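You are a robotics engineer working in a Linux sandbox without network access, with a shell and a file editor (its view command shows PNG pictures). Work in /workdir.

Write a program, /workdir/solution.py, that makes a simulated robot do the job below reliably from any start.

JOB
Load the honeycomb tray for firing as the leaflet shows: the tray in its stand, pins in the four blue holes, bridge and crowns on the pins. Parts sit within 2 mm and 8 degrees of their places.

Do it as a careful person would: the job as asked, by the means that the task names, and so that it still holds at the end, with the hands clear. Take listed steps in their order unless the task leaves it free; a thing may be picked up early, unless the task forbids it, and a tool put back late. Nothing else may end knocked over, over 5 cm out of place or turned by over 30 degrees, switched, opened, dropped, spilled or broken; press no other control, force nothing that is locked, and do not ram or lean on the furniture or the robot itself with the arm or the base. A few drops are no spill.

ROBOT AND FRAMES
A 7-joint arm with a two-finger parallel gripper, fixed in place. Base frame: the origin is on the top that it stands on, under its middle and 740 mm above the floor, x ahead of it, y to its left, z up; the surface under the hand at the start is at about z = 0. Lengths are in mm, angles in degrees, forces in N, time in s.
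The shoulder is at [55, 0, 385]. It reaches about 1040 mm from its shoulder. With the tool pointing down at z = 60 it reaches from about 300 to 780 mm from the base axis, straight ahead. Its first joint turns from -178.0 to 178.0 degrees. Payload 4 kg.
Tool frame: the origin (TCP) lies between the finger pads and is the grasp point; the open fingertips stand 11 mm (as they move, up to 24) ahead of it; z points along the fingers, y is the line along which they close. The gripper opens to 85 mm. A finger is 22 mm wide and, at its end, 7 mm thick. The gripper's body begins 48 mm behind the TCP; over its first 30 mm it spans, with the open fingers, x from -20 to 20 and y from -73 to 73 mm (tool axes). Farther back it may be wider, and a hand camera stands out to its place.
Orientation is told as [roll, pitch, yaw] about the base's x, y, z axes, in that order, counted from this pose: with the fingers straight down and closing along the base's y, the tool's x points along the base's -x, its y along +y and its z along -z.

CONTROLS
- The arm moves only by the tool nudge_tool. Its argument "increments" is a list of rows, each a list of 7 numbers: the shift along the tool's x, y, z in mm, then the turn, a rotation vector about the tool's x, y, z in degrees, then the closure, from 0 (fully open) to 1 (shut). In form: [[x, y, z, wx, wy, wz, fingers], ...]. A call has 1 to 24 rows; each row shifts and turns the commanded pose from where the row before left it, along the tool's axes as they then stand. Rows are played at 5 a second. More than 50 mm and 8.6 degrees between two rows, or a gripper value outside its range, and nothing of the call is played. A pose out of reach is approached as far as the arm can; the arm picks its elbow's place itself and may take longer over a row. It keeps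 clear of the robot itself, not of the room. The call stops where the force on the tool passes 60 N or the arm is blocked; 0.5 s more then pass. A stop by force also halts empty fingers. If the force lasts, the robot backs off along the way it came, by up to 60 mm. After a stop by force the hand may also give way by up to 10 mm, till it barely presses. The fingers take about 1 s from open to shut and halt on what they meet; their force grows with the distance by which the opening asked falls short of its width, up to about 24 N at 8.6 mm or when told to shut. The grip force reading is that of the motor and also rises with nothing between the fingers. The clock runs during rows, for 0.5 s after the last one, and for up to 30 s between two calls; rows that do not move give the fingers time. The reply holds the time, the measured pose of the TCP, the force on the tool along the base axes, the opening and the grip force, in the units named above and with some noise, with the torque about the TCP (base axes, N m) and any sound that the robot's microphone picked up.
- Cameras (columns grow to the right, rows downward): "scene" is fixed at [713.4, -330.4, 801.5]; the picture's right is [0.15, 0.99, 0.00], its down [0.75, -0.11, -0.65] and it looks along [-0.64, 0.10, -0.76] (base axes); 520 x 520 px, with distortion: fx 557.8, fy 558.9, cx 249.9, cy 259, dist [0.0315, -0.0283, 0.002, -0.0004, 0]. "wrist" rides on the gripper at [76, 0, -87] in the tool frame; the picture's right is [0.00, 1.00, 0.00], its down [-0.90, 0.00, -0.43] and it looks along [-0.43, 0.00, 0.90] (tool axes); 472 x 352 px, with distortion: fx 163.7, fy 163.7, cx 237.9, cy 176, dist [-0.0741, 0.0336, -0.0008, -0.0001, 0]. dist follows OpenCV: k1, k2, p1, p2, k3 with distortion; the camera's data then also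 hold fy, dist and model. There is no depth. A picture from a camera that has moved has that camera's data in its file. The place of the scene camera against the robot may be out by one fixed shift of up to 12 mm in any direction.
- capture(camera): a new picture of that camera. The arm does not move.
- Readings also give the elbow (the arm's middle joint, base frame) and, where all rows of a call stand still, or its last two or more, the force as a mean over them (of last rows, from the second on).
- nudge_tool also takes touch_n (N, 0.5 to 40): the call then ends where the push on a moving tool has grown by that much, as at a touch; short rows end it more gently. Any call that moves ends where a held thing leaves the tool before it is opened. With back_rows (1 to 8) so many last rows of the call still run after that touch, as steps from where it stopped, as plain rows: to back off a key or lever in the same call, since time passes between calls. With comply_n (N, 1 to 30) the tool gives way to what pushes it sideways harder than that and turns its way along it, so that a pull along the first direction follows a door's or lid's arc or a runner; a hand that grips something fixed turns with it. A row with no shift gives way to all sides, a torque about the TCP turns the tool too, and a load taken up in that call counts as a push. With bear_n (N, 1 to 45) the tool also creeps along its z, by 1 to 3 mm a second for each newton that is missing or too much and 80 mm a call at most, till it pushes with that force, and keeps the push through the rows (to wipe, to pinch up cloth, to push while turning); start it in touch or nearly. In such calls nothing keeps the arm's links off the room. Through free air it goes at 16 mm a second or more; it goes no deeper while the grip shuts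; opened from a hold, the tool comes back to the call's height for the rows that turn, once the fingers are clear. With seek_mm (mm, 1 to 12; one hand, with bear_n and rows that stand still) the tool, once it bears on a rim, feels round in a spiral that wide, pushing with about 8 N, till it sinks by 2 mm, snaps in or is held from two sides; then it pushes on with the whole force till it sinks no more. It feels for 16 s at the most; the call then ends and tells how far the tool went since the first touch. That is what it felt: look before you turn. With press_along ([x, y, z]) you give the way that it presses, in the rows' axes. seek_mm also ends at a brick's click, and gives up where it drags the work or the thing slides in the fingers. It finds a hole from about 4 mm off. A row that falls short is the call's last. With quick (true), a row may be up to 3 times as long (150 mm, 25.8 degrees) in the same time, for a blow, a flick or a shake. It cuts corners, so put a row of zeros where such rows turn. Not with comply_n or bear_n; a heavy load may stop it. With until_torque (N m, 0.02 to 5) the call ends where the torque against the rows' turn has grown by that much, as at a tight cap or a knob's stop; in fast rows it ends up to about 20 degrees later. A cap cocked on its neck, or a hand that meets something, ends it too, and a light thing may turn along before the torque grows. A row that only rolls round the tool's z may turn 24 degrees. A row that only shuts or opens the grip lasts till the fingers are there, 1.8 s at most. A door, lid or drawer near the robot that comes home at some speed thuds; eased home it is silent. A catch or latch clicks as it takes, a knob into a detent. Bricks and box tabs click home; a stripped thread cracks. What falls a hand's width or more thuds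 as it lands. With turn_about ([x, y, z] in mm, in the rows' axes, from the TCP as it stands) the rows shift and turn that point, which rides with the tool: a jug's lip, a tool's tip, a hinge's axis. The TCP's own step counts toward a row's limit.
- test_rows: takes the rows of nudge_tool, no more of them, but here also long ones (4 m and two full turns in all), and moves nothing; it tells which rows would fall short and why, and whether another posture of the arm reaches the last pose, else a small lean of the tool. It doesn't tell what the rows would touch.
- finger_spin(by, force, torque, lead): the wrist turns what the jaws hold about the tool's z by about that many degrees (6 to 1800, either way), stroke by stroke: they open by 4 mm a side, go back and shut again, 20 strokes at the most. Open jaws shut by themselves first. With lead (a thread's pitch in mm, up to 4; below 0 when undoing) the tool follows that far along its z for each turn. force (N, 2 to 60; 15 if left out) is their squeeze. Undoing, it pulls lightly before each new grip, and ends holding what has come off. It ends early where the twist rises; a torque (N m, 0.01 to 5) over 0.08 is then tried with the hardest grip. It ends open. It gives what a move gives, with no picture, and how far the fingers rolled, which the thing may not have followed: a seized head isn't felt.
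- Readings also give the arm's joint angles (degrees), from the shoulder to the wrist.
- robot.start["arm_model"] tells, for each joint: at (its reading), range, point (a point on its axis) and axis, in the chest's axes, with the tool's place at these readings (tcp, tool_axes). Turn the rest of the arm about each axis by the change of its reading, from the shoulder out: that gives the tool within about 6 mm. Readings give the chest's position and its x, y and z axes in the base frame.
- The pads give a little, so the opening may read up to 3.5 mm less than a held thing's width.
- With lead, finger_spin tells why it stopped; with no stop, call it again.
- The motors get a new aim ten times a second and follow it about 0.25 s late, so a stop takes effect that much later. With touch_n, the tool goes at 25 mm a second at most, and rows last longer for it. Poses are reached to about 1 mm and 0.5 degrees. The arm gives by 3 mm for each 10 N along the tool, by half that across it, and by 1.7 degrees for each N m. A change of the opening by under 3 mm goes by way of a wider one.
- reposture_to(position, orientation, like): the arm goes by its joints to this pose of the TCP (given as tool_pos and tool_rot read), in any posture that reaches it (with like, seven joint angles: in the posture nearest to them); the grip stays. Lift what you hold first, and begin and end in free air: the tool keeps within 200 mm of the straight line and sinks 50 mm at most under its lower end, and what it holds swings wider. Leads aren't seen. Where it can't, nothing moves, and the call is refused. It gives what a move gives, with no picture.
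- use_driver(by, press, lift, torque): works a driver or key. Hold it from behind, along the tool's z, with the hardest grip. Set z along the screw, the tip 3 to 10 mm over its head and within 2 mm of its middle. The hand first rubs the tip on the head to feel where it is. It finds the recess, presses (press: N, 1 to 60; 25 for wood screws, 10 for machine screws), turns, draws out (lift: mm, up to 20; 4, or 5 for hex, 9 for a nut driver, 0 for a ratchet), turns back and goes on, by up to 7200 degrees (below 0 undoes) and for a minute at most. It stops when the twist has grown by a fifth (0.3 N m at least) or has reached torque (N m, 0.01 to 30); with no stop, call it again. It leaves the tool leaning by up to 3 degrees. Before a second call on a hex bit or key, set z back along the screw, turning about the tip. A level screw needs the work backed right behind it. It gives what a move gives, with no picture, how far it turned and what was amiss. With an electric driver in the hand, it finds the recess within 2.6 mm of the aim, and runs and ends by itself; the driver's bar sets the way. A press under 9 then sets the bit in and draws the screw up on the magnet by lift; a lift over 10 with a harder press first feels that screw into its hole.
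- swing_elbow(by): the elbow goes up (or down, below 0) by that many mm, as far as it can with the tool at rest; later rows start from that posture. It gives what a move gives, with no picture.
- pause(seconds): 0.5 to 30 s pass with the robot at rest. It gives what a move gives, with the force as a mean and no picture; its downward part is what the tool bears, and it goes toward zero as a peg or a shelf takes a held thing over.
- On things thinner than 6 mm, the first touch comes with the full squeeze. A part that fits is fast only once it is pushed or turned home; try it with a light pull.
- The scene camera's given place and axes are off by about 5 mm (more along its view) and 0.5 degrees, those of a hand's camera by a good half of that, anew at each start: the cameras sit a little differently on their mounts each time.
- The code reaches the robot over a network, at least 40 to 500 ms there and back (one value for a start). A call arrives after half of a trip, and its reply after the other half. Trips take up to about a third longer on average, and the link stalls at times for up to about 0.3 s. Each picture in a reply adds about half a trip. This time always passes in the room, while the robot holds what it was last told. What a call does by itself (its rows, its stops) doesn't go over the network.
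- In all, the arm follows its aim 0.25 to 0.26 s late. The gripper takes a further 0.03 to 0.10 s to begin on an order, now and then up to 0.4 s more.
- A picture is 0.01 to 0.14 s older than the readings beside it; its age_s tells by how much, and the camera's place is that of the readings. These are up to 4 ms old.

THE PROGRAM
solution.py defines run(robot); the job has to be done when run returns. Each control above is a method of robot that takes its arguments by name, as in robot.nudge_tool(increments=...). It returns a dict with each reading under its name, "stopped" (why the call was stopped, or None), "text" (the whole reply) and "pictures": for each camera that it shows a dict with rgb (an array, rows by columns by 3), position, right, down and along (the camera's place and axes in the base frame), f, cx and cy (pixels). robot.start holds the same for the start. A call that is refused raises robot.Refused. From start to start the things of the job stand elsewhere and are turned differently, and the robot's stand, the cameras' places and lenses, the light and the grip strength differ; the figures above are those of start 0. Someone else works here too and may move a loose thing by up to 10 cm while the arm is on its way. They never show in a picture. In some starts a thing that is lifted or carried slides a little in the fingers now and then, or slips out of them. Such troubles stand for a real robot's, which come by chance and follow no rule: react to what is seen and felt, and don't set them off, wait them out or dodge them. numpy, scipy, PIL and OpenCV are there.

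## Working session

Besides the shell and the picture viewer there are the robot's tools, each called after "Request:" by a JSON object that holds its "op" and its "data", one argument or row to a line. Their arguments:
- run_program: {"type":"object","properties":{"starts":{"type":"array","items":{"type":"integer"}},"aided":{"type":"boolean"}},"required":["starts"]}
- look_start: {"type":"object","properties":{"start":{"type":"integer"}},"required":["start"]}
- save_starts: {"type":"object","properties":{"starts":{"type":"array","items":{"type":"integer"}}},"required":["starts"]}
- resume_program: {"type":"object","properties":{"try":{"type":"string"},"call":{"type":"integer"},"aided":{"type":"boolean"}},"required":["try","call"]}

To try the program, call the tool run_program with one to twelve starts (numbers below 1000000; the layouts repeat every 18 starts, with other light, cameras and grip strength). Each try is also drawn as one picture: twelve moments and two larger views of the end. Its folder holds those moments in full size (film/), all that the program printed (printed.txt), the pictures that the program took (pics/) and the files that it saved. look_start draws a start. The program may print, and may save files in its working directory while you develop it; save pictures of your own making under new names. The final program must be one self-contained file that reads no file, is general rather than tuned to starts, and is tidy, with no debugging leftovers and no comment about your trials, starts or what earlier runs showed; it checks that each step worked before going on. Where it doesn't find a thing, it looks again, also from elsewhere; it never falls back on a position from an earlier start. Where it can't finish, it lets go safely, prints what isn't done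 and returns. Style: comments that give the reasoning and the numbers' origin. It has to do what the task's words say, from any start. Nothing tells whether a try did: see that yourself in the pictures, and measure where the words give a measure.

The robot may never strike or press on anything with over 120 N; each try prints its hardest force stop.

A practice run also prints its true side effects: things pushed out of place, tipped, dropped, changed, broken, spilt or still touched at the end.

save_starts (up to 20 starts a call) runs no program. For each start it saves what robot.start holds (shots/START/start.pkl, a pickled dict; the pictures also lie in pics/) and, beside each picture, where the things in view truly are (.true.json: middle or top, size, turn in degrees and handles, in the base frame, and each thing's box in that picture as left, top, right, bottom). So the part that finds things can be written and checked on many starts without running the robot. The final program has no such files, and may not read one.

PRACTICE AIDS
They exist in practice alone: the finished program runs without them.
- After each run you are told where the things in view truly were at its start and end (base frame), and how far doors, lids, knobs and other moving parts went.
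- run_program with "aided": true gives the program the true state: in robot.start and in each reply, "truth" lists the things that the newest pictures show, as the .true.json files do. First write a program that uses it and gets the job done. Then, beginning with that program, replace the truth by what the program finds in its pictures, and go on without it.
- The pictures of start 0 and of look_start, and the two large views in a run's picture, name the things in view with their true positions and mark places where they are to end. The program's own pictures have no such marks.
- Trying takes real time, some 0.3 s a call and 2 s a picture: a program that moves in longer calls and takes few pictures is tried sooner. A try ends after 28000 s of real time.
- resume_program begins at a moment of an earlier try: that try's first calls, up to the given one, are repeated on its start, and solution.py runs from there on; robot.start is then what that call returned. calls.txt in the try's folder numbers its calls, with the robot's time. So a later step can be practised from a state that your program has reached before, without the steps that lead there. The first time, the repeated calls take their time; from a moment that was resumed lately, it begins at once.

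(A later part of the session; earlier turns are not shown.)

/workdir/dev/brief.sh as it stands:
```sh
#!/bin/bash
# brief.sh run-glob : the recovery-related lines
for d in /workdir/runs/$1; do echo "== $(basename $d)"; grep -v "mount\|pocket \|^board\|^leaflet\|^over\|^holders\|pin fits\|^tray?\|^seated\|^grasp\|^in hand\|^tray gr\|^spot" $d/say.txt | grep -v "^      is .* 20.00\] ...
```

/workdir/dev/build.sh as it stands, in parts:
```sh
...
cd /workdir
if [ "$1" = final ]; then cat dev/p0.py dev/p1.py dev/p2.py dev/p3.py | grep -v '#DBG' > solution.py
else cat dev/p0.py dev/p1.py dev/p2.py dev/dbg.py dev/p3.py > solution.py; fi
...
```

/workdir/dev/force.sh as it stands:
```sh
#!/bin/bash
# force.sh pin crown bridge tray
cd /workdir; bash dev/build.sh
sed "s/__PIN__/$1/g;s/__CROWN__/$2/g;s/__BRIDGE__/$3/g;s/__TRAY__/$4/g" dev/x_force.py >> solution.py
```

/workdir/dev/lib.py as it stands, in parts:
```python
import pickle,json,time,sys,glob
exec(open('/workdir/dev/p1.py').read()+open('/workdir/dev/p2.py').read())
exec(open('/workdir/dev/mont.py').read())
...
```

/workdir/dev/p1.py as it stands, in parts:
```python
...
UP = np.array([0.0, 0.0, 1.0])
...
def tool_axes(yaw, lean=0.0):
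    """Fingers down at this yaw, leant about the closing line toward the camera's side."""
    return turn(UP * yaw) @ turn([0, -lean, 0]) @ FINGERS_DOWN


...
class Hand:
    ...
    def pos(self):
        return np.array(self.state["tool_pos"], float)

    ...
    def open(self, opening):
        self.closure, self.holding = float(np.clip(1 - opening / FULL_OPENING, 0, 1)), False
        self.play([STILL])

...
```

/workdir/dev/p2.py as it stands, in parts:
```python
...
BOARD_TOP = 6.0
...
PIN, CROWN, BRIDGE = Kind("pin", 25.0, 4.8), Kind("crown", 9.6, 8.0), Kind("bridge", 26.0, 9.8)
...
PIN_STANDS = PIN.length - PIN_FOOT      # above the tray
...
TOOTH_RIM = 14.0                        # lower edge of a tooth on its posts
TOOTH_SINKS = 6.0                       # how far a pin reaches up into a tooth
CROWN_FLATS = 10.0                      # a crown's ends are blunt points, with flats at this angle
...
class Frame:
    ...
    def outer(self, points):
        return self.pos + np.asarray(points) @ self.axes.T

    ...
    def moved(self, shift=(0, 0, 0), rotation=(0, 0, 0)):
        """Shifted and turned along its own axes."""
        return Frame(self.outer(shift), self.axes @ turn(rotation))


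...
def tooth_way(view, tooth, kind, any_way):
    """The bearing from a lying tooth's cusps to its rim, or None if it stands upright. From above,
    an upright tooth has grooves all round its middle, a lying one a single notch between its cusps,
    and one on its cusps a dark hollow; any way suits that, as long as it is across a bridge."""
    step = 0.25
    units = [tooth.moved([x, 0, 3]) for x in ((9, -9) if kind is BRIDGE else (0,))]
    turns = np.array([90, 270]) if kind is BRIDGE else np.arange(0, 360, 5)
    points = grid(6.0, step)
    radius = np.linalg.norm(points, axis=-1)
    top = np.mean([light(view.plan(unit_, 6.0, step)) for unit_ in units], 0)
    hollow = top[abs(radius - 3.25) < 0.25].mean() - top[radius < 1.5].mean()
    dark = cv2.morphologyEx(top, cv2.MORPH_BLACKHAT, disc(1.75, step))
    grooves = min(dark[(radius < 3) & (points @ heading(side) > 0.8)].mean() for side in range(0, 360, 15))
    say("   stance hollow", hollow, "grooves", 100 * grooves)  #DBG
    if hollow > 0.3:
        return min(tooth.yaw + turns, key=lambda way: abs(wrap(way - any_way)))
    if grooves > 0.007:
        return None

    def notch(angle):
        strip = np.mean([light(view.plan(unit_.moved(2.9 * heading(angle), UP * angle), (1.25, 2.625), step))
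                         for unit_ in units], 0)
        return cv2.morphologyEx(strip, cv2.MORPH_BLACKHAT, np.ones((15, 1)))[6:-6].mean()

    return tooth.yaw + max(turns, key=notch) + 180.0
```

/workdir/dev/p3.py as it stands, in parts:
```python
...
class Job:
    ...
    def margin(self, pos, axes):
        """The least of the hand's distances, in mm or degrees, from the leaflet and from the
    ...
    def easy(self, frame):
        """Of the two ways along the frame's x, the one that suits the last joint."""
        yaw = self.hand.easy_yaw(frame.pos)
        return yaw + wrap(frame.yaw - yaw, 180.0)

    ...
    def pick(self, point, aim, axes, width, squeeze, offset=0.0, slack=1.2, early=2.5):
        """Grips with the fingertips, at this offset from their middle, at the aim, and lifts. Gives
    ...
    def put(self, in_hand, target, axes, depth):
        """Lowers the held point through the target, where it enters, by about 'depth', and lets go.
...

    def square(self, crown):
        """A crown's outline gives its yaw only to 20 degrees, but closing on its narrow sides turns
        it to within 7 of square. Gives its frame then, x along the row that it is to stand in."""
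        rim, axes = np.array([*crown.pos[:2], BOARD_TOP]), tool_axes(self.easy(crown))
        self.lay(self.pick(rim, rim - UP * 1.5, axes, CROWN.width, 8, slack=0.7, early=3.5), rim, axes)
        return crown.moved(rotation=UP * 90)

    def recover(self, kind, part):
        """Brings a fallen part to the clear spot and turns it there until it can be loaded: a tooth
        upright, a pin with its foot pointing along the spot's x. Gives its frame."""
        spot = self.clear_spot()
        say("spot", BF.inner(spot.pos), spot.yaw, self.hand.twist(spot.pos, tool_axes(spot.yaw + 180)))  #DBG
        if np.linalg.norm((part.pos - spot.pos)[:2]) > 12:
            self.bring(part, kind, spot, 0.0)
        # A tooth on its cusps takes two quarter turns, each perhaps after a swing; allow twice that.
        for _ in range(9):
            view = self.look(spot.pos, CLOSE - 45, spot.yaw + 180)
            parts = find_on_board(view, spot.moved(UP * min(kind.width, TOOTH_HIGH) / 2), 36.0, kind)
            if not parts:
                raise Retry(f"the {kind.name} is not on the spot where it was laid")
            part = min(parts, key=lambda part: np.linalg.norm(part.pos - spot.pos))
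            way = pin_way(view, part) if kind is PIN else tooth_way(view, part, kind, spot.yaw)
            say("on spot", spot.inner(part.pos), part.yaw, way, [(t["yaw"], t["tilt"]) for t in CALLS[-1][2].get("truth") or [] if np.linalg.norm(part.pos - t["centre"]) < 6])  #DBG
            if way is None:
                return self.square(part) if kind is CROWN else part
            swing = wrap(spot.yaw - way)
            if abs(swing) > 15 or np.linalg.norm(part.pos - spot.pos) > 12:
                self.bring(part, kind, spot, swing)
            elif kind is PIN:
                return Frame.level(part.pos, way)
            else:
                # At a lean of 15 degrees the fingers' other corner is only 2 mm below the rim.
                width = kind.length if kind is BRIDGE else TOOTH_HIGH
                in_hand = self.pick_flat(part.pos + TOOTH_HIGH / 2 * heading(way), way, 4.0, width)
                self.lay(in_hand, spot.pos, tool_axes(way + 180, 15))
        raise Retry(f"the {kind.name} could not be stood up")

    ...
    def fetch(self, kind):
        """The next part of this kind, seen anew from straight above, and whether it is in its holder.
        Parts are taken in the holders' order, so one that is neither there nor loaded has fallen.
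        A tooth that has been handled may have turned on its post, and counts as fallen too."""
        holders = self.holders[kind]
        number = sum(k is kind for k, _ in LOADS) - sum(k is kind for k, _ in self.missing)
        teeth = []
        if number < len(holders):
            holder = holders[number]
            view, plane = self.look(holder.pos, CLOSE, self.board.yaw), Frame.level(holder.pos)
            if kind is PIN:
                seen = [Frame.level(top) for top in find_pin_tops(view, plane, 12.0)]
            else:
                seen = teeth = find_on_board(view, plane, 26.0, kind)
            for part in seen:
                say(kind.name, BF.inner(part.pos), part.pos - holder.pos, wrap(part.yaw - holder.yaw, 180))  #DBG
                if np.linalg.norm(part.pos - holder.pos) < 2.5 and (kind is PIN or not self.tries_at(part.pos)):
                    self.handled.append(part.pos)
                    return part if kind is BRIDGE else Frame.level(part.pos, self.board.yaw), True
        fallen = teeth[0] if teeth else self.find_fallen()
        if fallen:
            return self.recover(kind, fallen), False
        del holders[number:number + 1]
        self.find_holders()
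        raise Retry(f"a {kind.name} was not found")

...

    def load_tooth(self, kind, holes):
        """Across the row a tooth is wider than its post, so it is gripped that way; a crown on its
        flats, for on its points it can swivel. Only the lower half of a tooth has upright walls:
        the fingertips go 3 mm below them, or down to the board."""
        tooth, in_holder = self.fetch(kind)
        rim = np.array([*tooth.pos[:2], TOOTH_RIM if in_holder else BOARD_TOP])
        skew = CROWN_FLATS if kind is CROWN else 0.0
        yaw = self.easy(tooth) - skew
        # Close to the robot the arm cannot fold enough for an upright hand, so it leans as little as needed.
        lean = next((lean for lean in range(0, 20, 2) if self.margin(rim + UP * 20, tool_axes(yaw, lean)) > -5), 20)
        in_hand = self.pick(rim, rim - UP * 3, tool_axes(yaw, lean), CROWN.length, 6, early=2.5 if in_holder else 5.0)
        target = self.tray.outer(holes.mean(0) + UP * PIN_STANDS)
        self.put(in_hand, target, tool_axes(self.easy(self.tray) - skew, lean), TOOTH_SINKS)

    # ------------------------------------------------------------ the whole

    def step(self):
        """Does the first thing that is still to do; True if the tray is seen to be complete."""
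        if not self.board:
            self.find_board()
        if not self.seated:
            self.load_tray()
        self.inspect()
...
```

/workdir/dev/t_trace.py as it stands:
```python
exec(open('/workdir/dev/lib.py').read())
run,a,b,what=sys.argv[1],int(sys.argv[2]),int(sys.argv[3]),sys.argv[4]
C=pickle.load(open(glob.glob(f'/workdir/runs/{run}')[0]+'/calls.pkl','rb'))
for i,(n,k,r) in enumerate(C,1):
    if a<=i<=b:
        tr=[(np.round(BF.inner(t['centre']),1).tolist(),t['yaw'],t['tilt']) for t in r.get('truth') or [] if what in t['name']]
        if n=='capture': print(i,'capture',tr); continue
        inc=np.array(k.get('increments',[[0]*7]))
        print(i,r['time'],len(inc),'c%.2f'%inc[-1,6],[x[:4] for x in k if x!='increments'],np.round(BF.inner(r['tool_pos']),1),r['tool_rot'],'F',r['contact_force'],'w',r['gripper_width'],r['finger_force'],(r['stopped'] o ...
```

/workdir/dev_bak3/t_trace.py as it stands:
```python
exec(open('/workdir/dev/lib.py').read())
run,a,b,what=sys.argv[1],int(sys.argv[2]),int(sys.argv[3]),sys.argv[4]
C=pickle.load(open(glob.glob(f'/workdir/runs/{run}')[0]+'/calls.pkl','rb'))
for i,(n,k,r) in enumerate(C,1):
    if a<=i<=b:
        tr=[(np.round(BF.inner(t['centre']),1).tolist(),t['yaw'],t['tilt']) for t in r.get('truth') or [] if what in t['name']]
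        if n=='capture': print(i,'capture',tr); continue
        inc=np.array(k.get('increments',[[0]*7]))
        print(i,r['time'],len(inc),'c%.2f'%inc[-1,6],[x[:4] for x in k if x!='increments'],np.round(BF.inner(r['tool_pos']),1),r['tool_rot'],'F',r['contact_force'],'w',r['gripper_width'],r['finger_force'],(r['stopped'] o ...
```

Request:
{"op": "run_program", "data": {
  "starts": [61,62,63,64,65,66],
  "aided": true
}}

```text
start 61: the program ran to its end; ended at 1096 s after 631 calls; force stops 0; side effects: none; picture: runs/025_start61/film.png
truly, at the start (base frame, mm): honeycomb tray middle [243.0, -238.0, 7.0], turned -140.0 degrees; firing pin middle [226.0, -452.0, 20.0], turned -45.0 degrees; firing pin middle [204.0, -430.0, 20.0], turned -45.0 degrees; firing pin middle [181.0, -407.0, 20.0], turned -45.0 degrees; firing pin middle [249.0, -475.0, 20.0], turned -45.0 degrees; unglazed crown middle [57.0, -283.0, 19.0], turned 135.0 degrees; unglazed crown middle [29.0, -254.0, 19.0], turned 135.0 degrees; porcelain bridge middle [85.0, -226.0, 19.0], turned 135.0 degrees; leaflet middle [-47.0, -490.0, 133.0], turned 125.0 degrees
truly, at the end (base frame, mm): honeycomb tray middle [146.0, -321.0, 29.0], turned 135.0 degrees; firing pin middle [146.0, -300.0, 40.0], turned -45.0 degrees; firing pin middle [167.0, -321.0, 40.0], turned 122.0 degrees; unglazed crown middle [58.0, -282.0, 19.0], turned 135.0 degrees; unglazed crown middle [235.0, -467.0, 11.0], turned 111.0 degrees; porcelain bridge middle [135.0, -331.0, 51.0], turned 136.0 degrees; steel tray stand middle [146.0, -321.0, 16.0], turned 135.0 degrees; firing board middle [146.0, -321.0, 10.0], turned 135.0 degrees; leaflet middle [-47.0, -490.0, 133.0],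 turned 125.0 degrees
retry: dropped
retry: dropped
retry: dropped
retry: the fingers closed to 0.2 mm instead of 9.0 mm
retry: the fingers closed to 8.8 mm instead of 8.0 mm
retry: the fingers closed to 11.0 mm instead of 8.0 mm
retry: the fingers closed to 0.0 mm instead of 9.0 mm
retry: it does not come free
retry: the fingers had no room round a fallen crown
retry: the fingers had no room round a fallen crown
retry: the fingers had no room round a fallen crown
Stopped: the fingers had no room round a fallen crown. Not in place: crown, crown.

start 62: the program ran to its end; ended at 737 s after 381 calls; force stops 0; side effects: none; picture: runs/025_start62/film.png
truly, at the start (base frame, mm): honeycomb tray middle [325.0, -423.0, 13.0], turned 128.0 degrees; firing pin middle [226.0, -453.0, 20.0], turned -45.0 degrees; firing pin middle [204.0, -430.0, 20.0], turned -45.0 degrees; firing pin middle [181.0, -407.0, 20.0], turned -45.0 degrees; firing pin middle [249.0, -475.0, 20.0], turned -45.0 degrees; unglazed crown middle [57.0, -283.0, 19.0], turned 135.0 degrees; unglazed crown middle [28.0, -254.0, 19.0], turned 135.0 degrees; porcelain bridge middle [85.0, -226.0, 19.0], turned 135.0 degrees
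truly, at the end (base frame, mm): honeycomb tray middle [145.0, -322.0, 29.0], turned 135.0 degrees; unglazed crown middle [146.0, -301.0, 51.0], turned 136.0 degrees; unglazed crown middle [167.0, -322.0, 51.0], turned 138.0 degrees; porcelain bridge middle [134.0, -333.0, 51.0], turned 136.0 degrees; steel tray stand middle [145.0, -322.0, 16.0], turned 135.0 degrees; firing board middle [145.0, -322.0, 10.0], turned 135.0 degrees; leaflet middle [9.0, -524.0, 133.0], turned 129.0 degrees
retry: dropped
retry: dropped
retry: the fingers closed to 8.9 mm instead of 8.0 mm

start 63: the program ran to its end; ended at 419 s after 254 calls; force stops 0; side effects: none; picture: runs/025_start63/film.png
truly, at the start (base frame, mm): honeycomb tray middle [263.0, -420.0, 13.0], turned -51.0 degrees; firing pin middle [226.0, -453.0, 20.0], turned -45.0 degrees; firing pin middle [204.0, -430.0, 20.0], turned -45.0 degrees; firing pin middle [181.0, -407.0, 20.0], turned -45.0 degrees; firing pin middle [249.0, -475.0, 20.0], turned -45.0 degrees; unglazed crown middle [57.0, -283.0, 19.0], turned 135.0 degrees; unglazed crown middle [28.0, -254.0, 19.0], turned 135.0 degrees; porcelain bridge middle [85.0, -226.0, 19.0], turned 135.0 degrees; leaflet middle [-87.0, -471.0, 133.0], turned 145.0 degrees; steel tray stand middle [145.0, -322.0, 16.0], turned 135.0 degrees; firing board middle [145.0, -322.0, 10.0], turned 135.0 degrees
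truly, at the end (base frame, mm): honeycomb tray middle [145.0, -322.0, 29.0], turned 136.0 degrees; unglazed crown middle [167.0, -322.0, 51.0], turned 135.0 degrees; unglazed crown middle [145.0, -302.0, 51.0], turned 135.0 degrees; porcelain bridge middle [135.0, -333.0, 51.0], turned 135.0 degrees; steel tray stand middle [145.0, -322.0, 16.0], turned 135.0 degrees; firing board middle [145.0, -322.0, 10.0], turned 135.0 degrees; leaflet middle [-87.0, -471.0, 133.0], turned 145.0 degrees
retry: the fingers met something on their way round the tray

start 64: the program ran to its end; ended at 708 s after 370 calls; force stops 0; side effects: none; picture: runs/025_start64/film.png
truly, at the start (base frame, mm): honeycomb tray middle [325.0, -257.0, 7.0], turned -12.0 degrees; firing pin middle [226.0, -453.0, 20.0], turned -45.0 degrees; firing pin middle [204.0, -430.0, 20.0], turned -45.0 degrees; firing pin middle [249.0, -475.0, 20.0], turned -45.0 degrees; unglazed crown middle [57.0, -283.0, 19.0], turned 135.0 degrees; porcelain bridge middle [85.0, -226.0, 19.0], turned 135.0 degrees; steel tray stand middle [145.0, -322.0, 16.0], turned 135.0 degrees; folded teal shirt middle [470.0, -652.0, 29.0], turned 136.0 degrees; firing board middle [145.0, -322.0, 10.0], turned 135.0 degrees; folded teal shirt middle [467.0, -659.0, 9.0], turned 134.0 degrees
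truly, at the end (base frame, mm): honeycomb tray middle [145.0, -322.0, 29.0], turned 135.0 degrees; unglazed crown middle [146.0, -301.0, 51.0], turned 132.0 degrees; unglazed crown middle [167.0, -322.0, 51.0], turned 130.0 degrees; porcelain bridge middle [134.0, -333.0, 51.0], turned 136.0 degrees; steel tray stand middle [145.0, -322.0, 16.0], turned 135.0 degrees; firing board middle [145.0, -322.0, 10.0], turned 135.0 degrees; leaflet middle [-58.0, -527.0, 133.0], turned 134.0 degrees
retry: the tray is not between the fingers
retry: dropped

start 65: the program ran to its end; ended at 649 s after 345 calls; force stops 0; side effects: none; picture: runs/025_start65/film.png
truly, at the start (base frame, mm): honeycomb tray middle [182.0, -480.0, 11.0], turned 63.0 degrees; firing pin middle [204.0, -430.0, 20.0], turned -45.0 degrees; firing pin middle [249.0, -475.0, 20.0], turned -45.0 degrees; unglazed crown middle [57.0, -283.0, 19.0], turned 135.0 degrees; unglazed crown middle [29.0, -254.0, 19.0], turned 135.0 degrees; porcelain bridge middle [85.0, -226.0, 19.0], turned 135.0 degrees; steel tray stand middle [145.0, -322.0, 16.0], turned 135.0 degrees; firing board middle [145.0, -322.0, 10.0], turned 135.0 degrees; folded teal shirt middle [470.0, -652.0, 29.0], turned 136.0 degrees; folded teal shirt middle [467.0, -659.0, 9.0], turned 134.0 degrees
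truly, at the end (base frame, mm): honeycomb tray middle [145.0, -322.0, 29.0], turned 135.0 degrees; unglazed crown middle [146.0, -301.0, 51.0], turned 135.0 degrees; unglazed crown middle [167.0, -322.0, 51.0], turned 135.0 degrees; porcelain bridge middle [134.0, -333.0, 51.0], turned 136.0 degrees; steel tray stand middle [145.0, -322.0, 16.0], turned 135.0 degrees; firing board middle [145.0, -322.0, 10.0], turned 135.0 degrees; leaflet middle [-90.0, -453.0, 133.0], turned 128.0 degrees
retry: dropped
retry: dropped
retry: dropped

start 66: the program ran to its end; ended at 986 s after 523 calls; force stops 0; side effects: none; picture: runs/025_start66/film.png
truly, at the start (base frame, mm): honeycomb tray middle [314.0, -470.0, 10.0], turned 30.0 degrees; firing pin middle [226.0, -453.0, 20.0], turned -45.0 degrees; firing pin middle [204.0, -430.0, 20.0], turned -45.0 degrees; firing pin middle [181.0, -407.0, 20.0], turned -45.0 degrees; firing pin middle [249.0, -475.0, 20.0], turned -45.0 degrees; unglazed crown middle [57.0, -283.0, 19.0], turned 135.0 degrees; unglazed crown middle [28.0, -254.0, 19.0], turned 135.0 degrees; porcelain bridge middle [85.0, -226.0, 19.0], turned 135.0 degrees; steel tray stand middle [145.0, -322.0, 16.0], turned 135.0 degrees; firing board middle [145.0, -322.0, 10.0], turned 135.0 degrees; leaflet middle [-115.0, -450.0, 133.0], turned 144.0 degrees
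truly, at the end (base frame, mm): honeycomb tray middle [145.0, -322.0, 29.0], turned 134.0 degrees; unglazed crown middle [145.0, -301.0, 51.0], turned -67.0 degrees; unglazed crown middle [167.0, -322.0, 51.0], turned 131.0 degrees; porcelain bridge middle [134.0, -333.0, 51.0], turned 135.0 degrees; steel tray stand middle [145.0, -322.0, 16.0], turned 135.0 degrees; firing board middle [145.0, -322.0, 10.0], turned 135.0 degrees; leaflet middle [-115.0, -450.0, 133.0], turned 144.0 degrees
retry: dropped
retry: dropped
```

```bash
cd /workdir; for s in 61 66; do bash dev/brief.sh "025_start$s" 130 | grep -v "^inspect\|^down\|^pin \[\|upright again\|floor at\|laid\|firing" | awk '/FORCED DROP (crown|bridge)/{f=1} f' | grep -v "   is .* 40.00\]"; done
```

```text
FORCED DROP bridge 1 4
      is [102.53 4.95 11.00] 130.00 0
RETRY dropped [124.00 -307.20 94.50] [25.31 4.38 94.50]
   new 105 25.35 [108.55 -15.46 10.00] 138.79
   new 105 94.17 [102.92 4.62 10.00] 129.88
bring [102.92 4.62 6.00] 270 8 24 0.76 swing 0.00
gripped 26.00 30.90 [8.91 0.65 25.35] [-0.30 0.80 0.30] [[130.00 1]]
   stance hollow 0.04 grooves 5.35
on spot [-0.45 0.99 4.50] -49.61 None [[130.00 0]]
gripped 10.10 20.20 [-0.60 0.20 25.10] [-0.70 0.20 0.30] [[132.00 3]]
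crown [130.11 34.43 18.50] [0.55 -0.02 0.00] 4.50
gripped 9.30 21.10 [0.21 -0.09 20.01] [-1.80 -0.60 0.20] [[135.00 0]]
FORCED DROP crown 1 5
      is [89.80 34.65 19.00] 135.00 0
      is [36.77 38.18 10.00] 126.00 85
RETRY dropped [98.10 -282.00 94.00] [61.45 4.88 94.00]
   new 0 29.94 [37.86 38.90 10.00] 159.15
   new -105 25.65 [-159.91 200.78 4.00] 173.80
   new 105 6.88 [109.53 -20.04 10.00] 135.38
bring [37.86 38.90 6.00] 30 8 0 4 swing 0.00
gripped 11.40 30.40 [7.50 -0.81 25.22] [0.50 0.20 -0.20] [[126.00 83]]
   stance hollow -0.03 grooves 0.48
on spot [-1.68 2.09 4.00] -177.44 87.56 [[26.00 85]]
bring [-139.23 -36.27 6.00] 0 0 0 4 swing 167.44
gripped 9.10 30.80 [-0.53 0.01 25.31] [-0.40 -0.90 -0.20] []
   stance hollow -0.07 grooves 0.55
on spot [0.50 -0.88 4.00] -168.15 261.85 [[-49.00 85]]
RETRY the fingers closed to 0.2 mm instead of 9.0 mm [264.80 -396.20 128.50] [-137.18 -32.24 128.50]
   new 0 6.36 [0.53 -3.37 38.42] 134.04
   new 0 7.47 [-63.75 192.65 4.00] 175.57
   new 0 6.44 [-34.20 215.27 4.00] 173.31
   new -105 36.18 [-154.28 -18.96 10.00] 130.30
   new 105 8.54 [109.74 -19.70 10.00] 134.42
   new -210 32.55 [-154.22 -19.40 10.00] 54.17
bring [-154.28 -18.96 6.00] 0 0 0 4 swing 0.00
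gripped 9.80 30.90 [0.14 0.33 25.30] [0.10 0.40 -0.40] [[-26.00 107]]
   stance hollow -0.15 grooves 0.20
on spot [0.95 0.25 4.00] -86.75 138.25 [[-44.00 114]]
bring [-138.95 -33.08 6.00] 60 0 0 4 swing 116.75
gripped 10.00 30.70 [0.83 -0.93 25.10] [-0.40 0.20 0.00] [[-41.00 113]]
   stance hollow -0.05 grooves 0.84
on spot [2.80 1.21 4.00] -170.95 None [[-45.00 85]]
RETRY the fingers closed to 8.8 mm instead of 8.0 mm [266.80 -398.60 31.10] [-140.29 -31.96 31.10]
   new 0 8.27 [0.38 -3.29 38.42] 132.49
   new 0 19.50 [-66.62 186.43 4.00] -158.04
   new 0 8.32 [-33.74 215.78 4.00] 173.03
   new -105 36.03 [-140.10 -30.54 10.00] -139.33
   new 105 8.29 [109.59 -19.75 10.00] 131.99
   stance hollow -0.06 grooves 0.71
on spot [4.14 0.19 4.00] -135.29 None [[-27.00 85]]
RETRY the fingers closed to 11.0 mm instead of 8.0 mm [265.80 -399.70 31.10] [-140.36 -30.48 31.10]
   new 0 12.71 [-68.15 183.20 4.00] -154.85
   new -105 35.75 [-140.07 -30.25 10.00] -149.94
   new 105 8.89 [109.39 -19.90 10.00] 136.45
   stance hollow -0.07 grooves 0.60
on spot [3.70 -0.55 4.00] -133.50 276.50 [[-26.00 85]]
bring [-139.63 -30.30 6.00] 0 0 0 4 swing -21.50
gripped 11.20 27.10 [0.55 -0.30 24.40] [-1.20 -0.10 3.10] [[-29.00 81]]
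   stance hollow -0.07 grooves 0.45
on spot [1.11 -0.51 4.00] -178.23 256.77 [[-153.00 85]]
RETRY the fingers closed to 0.0 mm instead of 9.0 mm [266.30 -397.30 128.80] [-139.02 -32.53 128.80]
   new -105 33.00 [-165.62 39.32 10.00] 70.29
   new 105 7.89 [109.31 -19.94 10.00] 136.19
   new -210 34.30 [-165.27 39.35 10.00] 172.04
bring [-165.27 39.35 6.00] 300 8 0 0.67 swing 0.00
gripped 12.30 31.00 [8.27 -1.54 24.30] [-2.20 0.70 2.50] [[111.00 119]]
RETRY it does not come free [231.10 -458.20 30.20] [-157.19 35.43 30.20]
   new -105 34.27 [-166.94 38.77 10.00] -143.82
   new 105 6.69 [109.50 -20.13 10.00] 133.97
   new -210 35.68 [-165.76 39.08 10.00] -172.68
bring [-165.76 39.08 6.00] 150 8 0 0.36 swing 0.00
sweep [-165.76 20.45 7.00] -270.00 0.00 0.33
RETRY the fingers had no room round a fallen crown [246.30 -455.10 30.00] [-165.75 22.49 30.00]
   new -105 35.10 [-166.72 39.19 10.00] -139.61
   new -105 49.67 [-162.30 198.69 4.00] 179.21
   new -210 37.04 [-166.26 39.17 10.00] -167.54
bring [-166.26 39.17 6.00] 150 8 0 -0.55 swing 0.00
sweep [-166.26 20.50 7.00] -270.00 0.00 0.28
RETRY the fingers had no room round a fallen crown [246.10 -455.60 30.90] [-165.96 22.98 30.90]
   new -105 35.09 [-166.88 39.14 10.00] -137.23
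   new 105 8.88 [109.68 -20.07 10.00] 134.31
   new -210 35.13 [-165.88 39.44 10.00] -166.49
bring [109.68 -20.07 6.00] 270 8 8 -4.39 swing 0.00
sweep [90.88 -12.07 7.00] 0.00 -270.00 -11.77
RETRY the fingers had no room round a fallen crown [81.20 -242.60 31.20] [101.26 -11.03 31.20]
FORCED DROP crown 1 3
      is [60.81 35.36 11.00] -47.00 86
      is [130.81 34.65 19.00] 135.00 0
RETRY dropped [144.50 -302.10 94.70] [14.42 -13.72 94.70]
crown [62.30 35.61 18.50] [19.08 -19.58 0.00] -11.07
bring [62.30 35.61 6.00] 90 0 0 4 swing 0.00
gripped 8.90 38.10 [0.07 0.88 25.10] [-0.30 0.60 0.00] [[-48.00 92]]
   stance hollow -0.14 grooves 0.09
on spot [1.09 1.65 4.00] -147.84 237.16 [[-46.00 86]]
bring [-139.60 -38.77 6.00] 0 0 0 4 swing 17.84
gripped 8.10 37.50 [-0.12 0.02 24.50] [0.20 0.60 1.80] [[-65.00 84]]
   stance hollow 0.25 grooves 4.23
on spot [-6.00 2.31 4.00] -131.23 None [[-39.00 177]]
gripped 8.50 37.70 [0.02 -0.60 24.90] [-0.60 -0.30 0.80] [[-37.00 168]]
gripped 9.80 17.70 [0.27 -0.12 25.40] [0.30 -0.10 -0.40] [[-37.00 177]]
  ! 260  the tool went since the first touch: [-0.2, -1.8, -0.2]
seek [-0.35 -3.54 -2.31] [0.50 0.30 3.80]
   new 0 28.74 [15.07 -8.46 38.91] 56.91
   new 105 8.81 [109.13 -15.23 10.00] 59.59
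bring [15.07 -8.46 34.91] 0 0 0 4 swing 0.00
gripped 8.00 37.50 [0.03 0.31 24.29] [0.70 0.90 3.30] [[-37.00 94]]
   stance hollow -0.17 grooves 0.54
on spot [0.86 -2.19 4.00] -119.53 250.47 [[-38.00 86]]
gripped 7.70 37.50 [-6.79 0.05 26.72] [-0.60 -0.50 1.10] []
   stance hollow 0.02 grooves 5.16
on spot [-0.05 -1.90 4.00] -109.28 None [[-17.00 0]]
gripped 8.10 37.80 [0.16 0.92 24.60] [2.00 0.10 3.10] [[-13.00 3]]
gripped 9.50 16.90 [0.08 -0.17 25.40] [0.00 0.30 0.30] [[-42.00 4]]
  ! 351 stopped in row 3: it sank and bears again, or is held from two sides the tool went since the first touch: [-0.9, -1.3, -5.
seek [-0.07 -3.19 -6.51] [0.60 0.20 2.50]
crown [129.90 35.56 18.50] [-0.18 -0.53 0.00] 36.55
gripped 8.80 19.20 [-0.76 0.32 21.14] [-0.10 -0.20 0.90] [[135.00 0]]
FORCED DROP crown 3 6
      is [14.85 -14.85 51.00] -67.00 0
      is [52.33 46.67 11.00] 144.00 86
RETRY dropped [143.60 -312.50 95.00] [7.71 -5.73 95.00]
   new 0 34.82 [52.94 47.00 10.00] -161.96
   new 105 31.14 [51.91 47.10 10.00] 91.16
bring [52.94 47.00 6.00] 0 0 0 4 swing 0.00
gripped 9.80 37.00 [-0.10 0.68 24.40] [-1.30 0.50 3.50] [[143.00 86]]
   stance hollow -0.14 grooves 0.11
on spot [0.09 -0.44 4.00] -132.49 72.51 [[136.00 86]]
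bring [-137.29 -38.60 6.00] 0 0 0 4 swing -177.51
gripped 7.90 37.90 [0.30 -0.58 23.90] [0.30 0.20 2.60] [[136.00 86]]
   stance hollow -0.15 grooves 0.55
on spot [0.70 -1.98 4.00] -147.93 207.07 [[-42.00 86]]
bring [-136.27 -37.29 6.00] 0 0 0 4 swing 47.93
gripped 8.30 37.10 [-0.30 -0.35 25.20] [-0.20 -0.50 1.10] [[-49.00 86]]
   stance hollow -0.14 grooves 0.22
on spot [-0.27 -0.53 4.00] -87.67 272.33 [[-6.00 86]]
bring [-137.03 -38.86 6.00] 90 0 0 4 swing -17.33
gripped 8.70 38.10 [0.52 0.84 24.20] [0.00 -0.70 4.80] [[4.00 91]]
   elbow [-35.20 51.30 41.10 108.20 -51.30 41.10 -87.80] [326.30 -198.20 647.30]
  ! 454  out of reach, approached as far as the arm can: row 1
   elbow [-53.20 45.30 13.00 107.50 -19.10 29.30 -115.70] [234.00 -245.60 681.30]
   stance hollow -0.14 grooves 0.37
on spot [0.92 -2.22 4.00] -94.70 265.30 [[-14.00 86]]
gripped 10.50 37.80 [-5.74 -1.26 27.12] [-2.70 0.70 2.50] []
   stance hollow -0.01 grooves 5.47
on spot [2.72 -2.38 4.00] -47.09 None [[31.00 0]]
gripped 8.00 38.00 [-0.21 0.15 24.00] [-0.90 -0.10 2.00] [[41.00 5]]
gripped 9.80 17.50 [0.40 0.29 25.30] [0.40 0.30 0.70] [[41.00 1]]
  ! 515 stopped in row 3: it sank and bears again, or is held from two sides the tool went since the first touch: [1.9, -0.1, -5.3
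seek [2.68 -1.25 -6.01] [-0.30 -0.10 1.10]
```

```bash
cd /workdir; python3 dev/t_trace.py 025_start66 488 517 crown | cut -c1-230; for f in runs/02[0-5]*/say.txt; do grep -A1 "stance" $f | grep -v "^--" | paste - - | awk -v f=$f '{print substr(f,6,11), $3,$5,$(NF-1),$NF}'; done | grep -v "\[\]" | sed 's/\]\]//; s/\[\[//' | awk '{t=$5; c=(t<30?"UP":(t>150?"DOWN":"LIE")); print c,$1,$2,$3}' | sort | awk '{a[$1]=a[$1]" "$3"/"$4} END{for(k in a)print k,a[k]}'
```

```text
488 916.3 2 c0.81 ['comp'] [-136.7  -35.6   56. ] [0.1, 0.7, 132.7] F [-0.5, 1.4, 0.2] w 16.2 0.1  [([14.8, -14.8, 51.0], -67.0, 0), ([-137.2, -35.4, 11.0], 31.0, 0)]
489 919.8 14 c0.81 ['comp', 'touc'] [-136.6  -35.4   30. ] [0.0, 0.6, 132.7] F [-0.1, -0.4, 3.1] w 16.2 0.1  [([14.8, -14.8, 51.0], -67.0, 0), ([-137.2, -35.4, 10.0], 31.0, 0)]
490 921.2 1 c1.00 [] [-136.9  -35.5   30. ] [0.0, 0.6, 132.7] F [-0.9, -0.1, 2.0] w 8.0 38.0  [([14.8, -14.8, 51.0], -67.0, 0), ([-138.6, -35.4, 11.0], 41.0, 5)]
491 922.7 4 c1.00 ['comp', 'touc'] [-136.8  -35.8   41.2] [0.0, 0.6, 132.7] F [-0.8, 0.1, 0.2] w 8.0 38.1  [([14.8, -14.8, 51.0], -67.0, 0), ([-138.6, -35.4, 22.0], 41.0, 4)]
492 924.5 5 c1.00 ['comp'] [-136.8  -35.6   95.7] [0.0, 0.6, 132.7] F [0.3, 0.2, 0.4] w 8.0 37.6  [([14.8, -14.8, 51.0], -67.0, 0), ([-138.6, -35.4, 76.0], 41.0, 4)]
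493 925.6 2 c1.00 [] [-137.4  -34.7   95.3] [-0.1, -0.1, 132.7] F [-0.3, 0.3, 0.1] w 8.0 38.1  [([14.8, -14.8, 51.0], -67.0, 0), ([-139.3, -34.6, 76.0], 41.0, 4)]
494 928.5 11 c1.00 ['comp', 'touc'] [-136.8  -34.7   41.7] [-0.1, -0.1, 132.7] F [-0.1, 0.7, -0.9] w 8.0 37.9  [([14.8, -14.8, 51.0], -67.0, 0), ([-137.9, -34.6, 23.0], 41.0, 4)]
495 931.4 17 c1.00 ['comp', 'touc'] [-137.2  -34.6   30.2] [-0.1, -0.1, 132.7] F [-0.3, 0.5, 0.9] w 8.0 37.9 stopped in row 11: t [([14.8, -14.8, 51.0], -67.0, 0), ([-137.9, -34.6, 11.0], 41.0, 4)]
496 932.5 2 c1.00 ['comp'] [-137.3  -34.5   31.2] [-0.1, -0.1, 132.7] F [-0.4, -0.3, 0.0] w 8.0 37.7  [([14.8, -14.8, 51.0], -67.0, 0), ([-138.6, -33.9, 12.0], 41.0, 4)]
497 933.6 1 c0.81 [] [-137.2  -34.4   31.1] [-0.1, -0.1, 132.7] F [0.8, 0.3, 0.5] w 15.7 0.0  [([14.8, -14.8, 51.0], -67.0, 0), ([-138.6, -33.9, 11.0], 40.0, 0)]
498 935.1 1 c0.79 [] [-137.2  -34.4   31. ] [-0.1, -0.1, 132.7] F [-0.9, -0.6, 0.5] w 17.9 0.0  [([14.8, -14.8, 51.0], -67.0, 0), ([-138.6, -33.9, 11.0], 40.0, 0)]
499 937.1 6 c0.79 ['comp'] [-137.2  -34.2   95.3] [0.0, 0.0, 132.7] F [0.7, -0.2, -0.4] w 17.9 0.1  [([14.8, -14.8, 51.0], -67.0, 0), ([-138.6, -33.9, 11.0], 40.0, 0)]
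500 940.8 15 c0.79 [] [-137.   -35.4   95.6] [0.2, 0.1, 32.9] F [-0.4, -0.3, -0.6] w 17.9 0.1  [([14.8, -14.8, 51.0], -67.0, 0), ([-138.6, -33.9, 11.0], 40.0, 0)]
501 943.3 9 c0.79 ['comp', 'touc'] [-137.2  -35.1   53. ] [0.2, 0.1, 32.9] F [-0.9, -0.4, -0.3] w 17.9 0.1  [([14.8, -14.8, 51.0], -67.0, 0), ([-138.6, -33.9, 11.0], 40.0, 0)]
502 947.0 14 c0.79 ['comp', 'touc'] [-137.4  -35.7   30.2] [0.2, 0.1, 32.9] F [-0.4, 0.6, 0.2] w 17.9 0.1 stopped in row 14: t [([14.8, -14.8, 51.0], -67.0, 0), ([-138.6, -33.9, 10.0], 40.0, 0)]
503 948.1 2 c0.79 ['comp'] [-137.5  -35.6   31.2] [0.2, 0.1, 32.9] F [0.7, -0.2, 1.2] w 17.9 0.1  [([14.8, -14.8, 51.0], -67.0, 0), ([-138.6, -33.9, 11.0], 40.0, 0)]
504 953.8 1 c0.96 [] [-137.4  -35.7   31.3] [0.2, 0.1, 32.9] F [0.4, 0.3, 0.7] w 9.8 17.5  [([14.8, -14.8, 51.0], -67.0, 0), ([-137.2, -33.9, 11.0], 41.0, 1)]
505 955.4 4 c0.96 ['comp', 'touc'] [-137.   -36.    43.6] [0.2, 0.1, 32.9] F [-0.1, 0.1, 0.0] w 9.8 17.7  [([14.8, -14.8, 51.0], -67.0, 0), ([-136.5, -34.6, 23.0], 41.0, 1)]
506 957.1 5 c0.96 ['comp'] [-137.7  -35.9   94.4] [0.1, 0.1, 32.9] F [0.9, -0.1, -0.5] w 9.8 17.0  [([14.8, -14.8, 51.0], -67.0, 0), ([-137.9, -34.6, 74.0], 41.0, 1)]
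507 960.7 14 c0.96 [] [-14.  -14.7  95.3] [0.0, 0.0, 124.1] F [-0.8, 0.3, -0.6] w 9.8 17.3  [([14.8, -14.8, 51.0], -67.0, 0), ([-15.6, -14.1, 74.0], 132.0, 1)]
508 962.6 6 c0.96 ['comp', 'touc'] [-13.9 -14.9  80.1] [0.0, 0.0, 124.0] F [-0.1, -0.6, -0.3] w 9.8 17.2  [([14.8, -14.8, 51.0], -67.0, 0), ([-14.8, -14.8, 59.0], 132.0, 1)]
509 963.8 2 c0.96 ['comp'] [-13.8 -14.9  80.3] [0.0, 0.7, 124.0] F [-0.7, -0.6, -0.8] w 9.8 17.5  [([14.8, -14.8, 51.0], -67.0, 0), ([-14.8, -14.8, 60.0], 132.0, 1)]
510 964.9 2 c0.96 ['comp'] [-15.8 -14.6  80.3] [0.0, -0.7, 124.0] F [0.3, -0.7, 0.3] w 9.8 17.2  [([14.8, -14.8, 51.0], -67.0, 0), ([-17.0, -14.1, 60.0], 132.0, 1)]
511 966.0 2 c0.96 ['comp'] [-13.9 -14.6  80.2] [-0.4, 0.4, 124.0] F [0.5, 0.1, 0.1] w 9.8 17.5  [([14.8, -14.8, 51.0], -67.0, 0), ([-15.6, -14.1, 59.0], 132.0, 1)]
512 967.1 2 c0.96 ['comp'] [-14.8 -15.3  80. ] [0.7, 0.1, 124.0] F [-0.3, -0.3, -0.5] w 9.8 17.1  [([14.8, -14.8, 51.0], -67.0, 0), ([-16.3, -14.8, 59.0], 132.0, 0)]
513 968.8 8 c0.96 ['comp', 'touc'] [-15.3 -15.1  77.1] [0.7, 0.1, 124.0] F [-0.4, 0.7, 1.6] w 9.8 17.1 stopped in row 5: th [([14.8, -14.8, 51.0], -67.0, 0), ([-16.3, -14.8, 56.0], 132.0, 0)]
514 970.2 6 c0.96 ['comp', 'touc'] [-15.8 -15.1  77. ] [0.7, 0.1, 124.0] F [0.5, 0.3, 2.5] w 9.8 16.9 stopped in row 4: th [([14.8, -14.8, 51.0], -67.0, 0), ([-17.0, -14.1, 56.0], 132.0, 0)]
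515 975.9 3 c0.96 ['bear', 'seek', 'pres'] [-17.4 -16.3  71.7] [0.7, 0.1, 124.0] F [-0.3, -0.1, 1.1] w 9.8 17.0 stopped in row 3: it [([14.8, -14.8, 51.0], -67.0, 0), ([-18.4, -15.6, 51.0], 132.0, 0)]
516 977.1 1 c0.80 [] [-17.3 -16.2  71.6] [0.7, 0.0, 124.0] F [-0.5, 0.3, 0.2] w 16.7 0.0  [([14.8, -14.8, 51.0], -67.0, 0), ([-15.6, -15.6, 51.0], 131.0, 0)]
517 978.2 2 c0.80 ['comp'] [-16.8 -16.5  93.9] [0.7, 0.1, 124.0] F [0.0, 0.3, 0.1] w 16.7 0.0  [([14.8, -14.8, 51.0], -67.0, 0), ([-15.6, -15.6, 51.0], 131.0, 0)]
LIE  -0.04/0.29 -0.09/0.09 -0.10/0.22 -0.13/0.13 -0.16/0.13 -0.17/0.16 -0.03/0.48 -0.05/0.84 -0.06/0.71 -0.07/0.45 -0.07/0.55 -0.07/0.60 -0.15/0.20 -0.03/0.38 -0.04/0.78 -0.17/0.28 -0.07/0.04 -0.14/0.03 -0.15/0.01 -0.14/0.09 -0.14/0.11 -0.14/0.22 -0.14/0.37 -0.15/0.55 -0.17/0.54
DOWN  0.25/4.23
UP  -0.02/1.33 -0.03/0.37 0.02/4.07 0.03/3.82 0.03/4.32 0.04/5.35 -0.04/2.71 -0.08/5.64 0.03/1.90 -0.00/3.98 -0.01/5.47 0.02/5.16
```

```bash
cd /workdir; python3 - <<'E'
p=open('dev/p3.py').read()
a=p.index('    def square(self'); b=p.index('    def recover(self')
p=p[:a]+p[b:]
p=p.replace("return self.square(part) if kind is CROWN else part","return part")
p=p.replace('''                # At a lean of 15 degrees the fingers' other corner is only 2 mm below the rim.
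''','''                # Gripped 1.5 mm from its rim, the tooth is held by its upright walls. At a lean of
                # 8 degrees the fingers' other corner is then only 2 mm below the rim.
''').replace("way, 4.0, width)","way, 1.5, width)").replace("tool_axes(way + 180, 15))","tool_axes(way + 180, 8))")
a=p.index('    def load_tooth(self'); b=p.index('    # ------------------------------------------------------------ the whole')
p=p[:a]+'''    def load_tooth(self, kind, holes):
        """Across the row a tooth is wider than its post, so it is gripped that way. Only the lower
        half of a tooth has upright walls: the fingertips go 3 mm below them, or down to the board."""
        tooth, in_holder = self.fetch(kind)
        rim = np.array([*tooth.pos[:2], TOOTH_RIM if in_holder else BOARD_TOP])
        width, slack, skew, row = CROWN.length, 1.2, 0.0, self.tray
        if kind is CROWN and in_holder:
            # On its flats, for on its points it can swivel.
            skew = CROWN_FLATS
        elif kind is CROWN:
            # A fallen crown's outline gives its yaw only to 20 degrees, but closing on its narrow
            # sides turns it to within 7 of square.
            width, slack, row = CROWN.width, 0.6, self.tray.moved(rotation=UP * 90)
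        yaw = self.easy(tooth) - skew
        # Close to the robot the arm cannot fold enough for an upright hand, so it leans as little as needed.
        lean = next((lean for lean in range(0, 20, 2) if self.margin(rim + UP * 20, tool_axes(yaw, lean)) > -5), 20)
        in_hand = self.pick(rim, rim - UP * 3, tool_axes(yaw, lean), width, 6, slack=slack,
                            early=2.5 if in_holder else 5.0)
        target = self.tray.outer(holes.mean(0) + UP * PIN_STANDS)
        self.put(in_hand, target, tool_axes(self.easy(row) - skew, lean), TOOTH_SINKS)

'''+p[b:]
open('dev/p3.py','w').write(p)
p=open('dev/p2.py').read()
p=p.replace("if hollow > 0.3:","if hollow > 0.14:                   # 0.25 or more on its cusps, else 0.05 or less").replace("if grooves > 0.007:","if grooves > 0.011:                 # about 0.04 upright, under 0.009 lying")
open('dev/p2.py','w').write(p)
E
bash dev/force.sh 0 0.8 0.5 0; for s in 62 64 65; do bash dev/brief.sh "025_start$s" 130 | grep "FORCED\|RETRY\|on spot\|seek\|=="; done
```

```text
1422 solution.py
== 025_start62
FORCED DROP bridge 0 4
RETRY dropped [111.00 -280.70 94.50] [53.25 -5.16 94.50]
on spot [-0.04 0.54 4.50] -44.00 None [[135.00 0]]
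FORCED DROP crown 1 4
RETRY dropped [124.30 -295.90 93.80] [33.09 -3.82 93.80]
on spot [1.65 1.00 4.00] -118.46 331.54 [[-27.00 119]]
on spot [1.17 0.77 4.00] -21.75 None [[139.00 86]]
RETRY the fingers closed to 8.9 mm instead of 8.0 mm [254.70 -409.00 31.40] [-139.09 -16.05 31.40]
on spot [2.49 -0.37 4.00] 165.47 605.47 [[132.00 86]]
on spot [-0.90 -1.48 4.00] -18.55 None [[72.00 0]]
== 025_start64
RETRY the tray is not between the fingers [325.60 -256.20 21.40] [-81.18 -174.23 21.40]
FORCED DROP crown 3 4
RETRY dropped [146.30 -301.00 95.80] [13.93 -15.77 95.80]
on spot [1.64 -1.04 4.00] -73.86 456.14 [[-104.00 119]]
on spot [-0.45 0.16 4.00] -74.00 421.00 [[53.00 119]]
on spot [2.63 -9.82 4.00] -27.35 262.65 [[35.00 85]]
on spot [1.49 -1.38 4.00] -158.66 None [[114.00 0]]
seek [1.89 -1.14 -8.20] [0.60 -0.90 1.50]
== 025_start65
FORCED DROP pin 2 6
RETRY dropped [171.40 -350.70 95.90] [-38.96 1.63 95.90]
on spot [1.13 -0.75 2.40] -53.84 -53.84 [[36.00 90]]
on spot [0.65 0.57 2.40] -104.78 -104.78 [[-15.00 90]]
FORCED DROP pin 0 6
RETRY dropped [221.00 -422.10 93.60] [-124.52 17.04 93.60]
FORCED DROP bridge 0 4
RETRY dropped [113.70 -282.00 95.00] [50.42 -6.15 95.00]
on spot [-3.17 -0.12 4.50] -46.47 None [[133.00 0]]
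```

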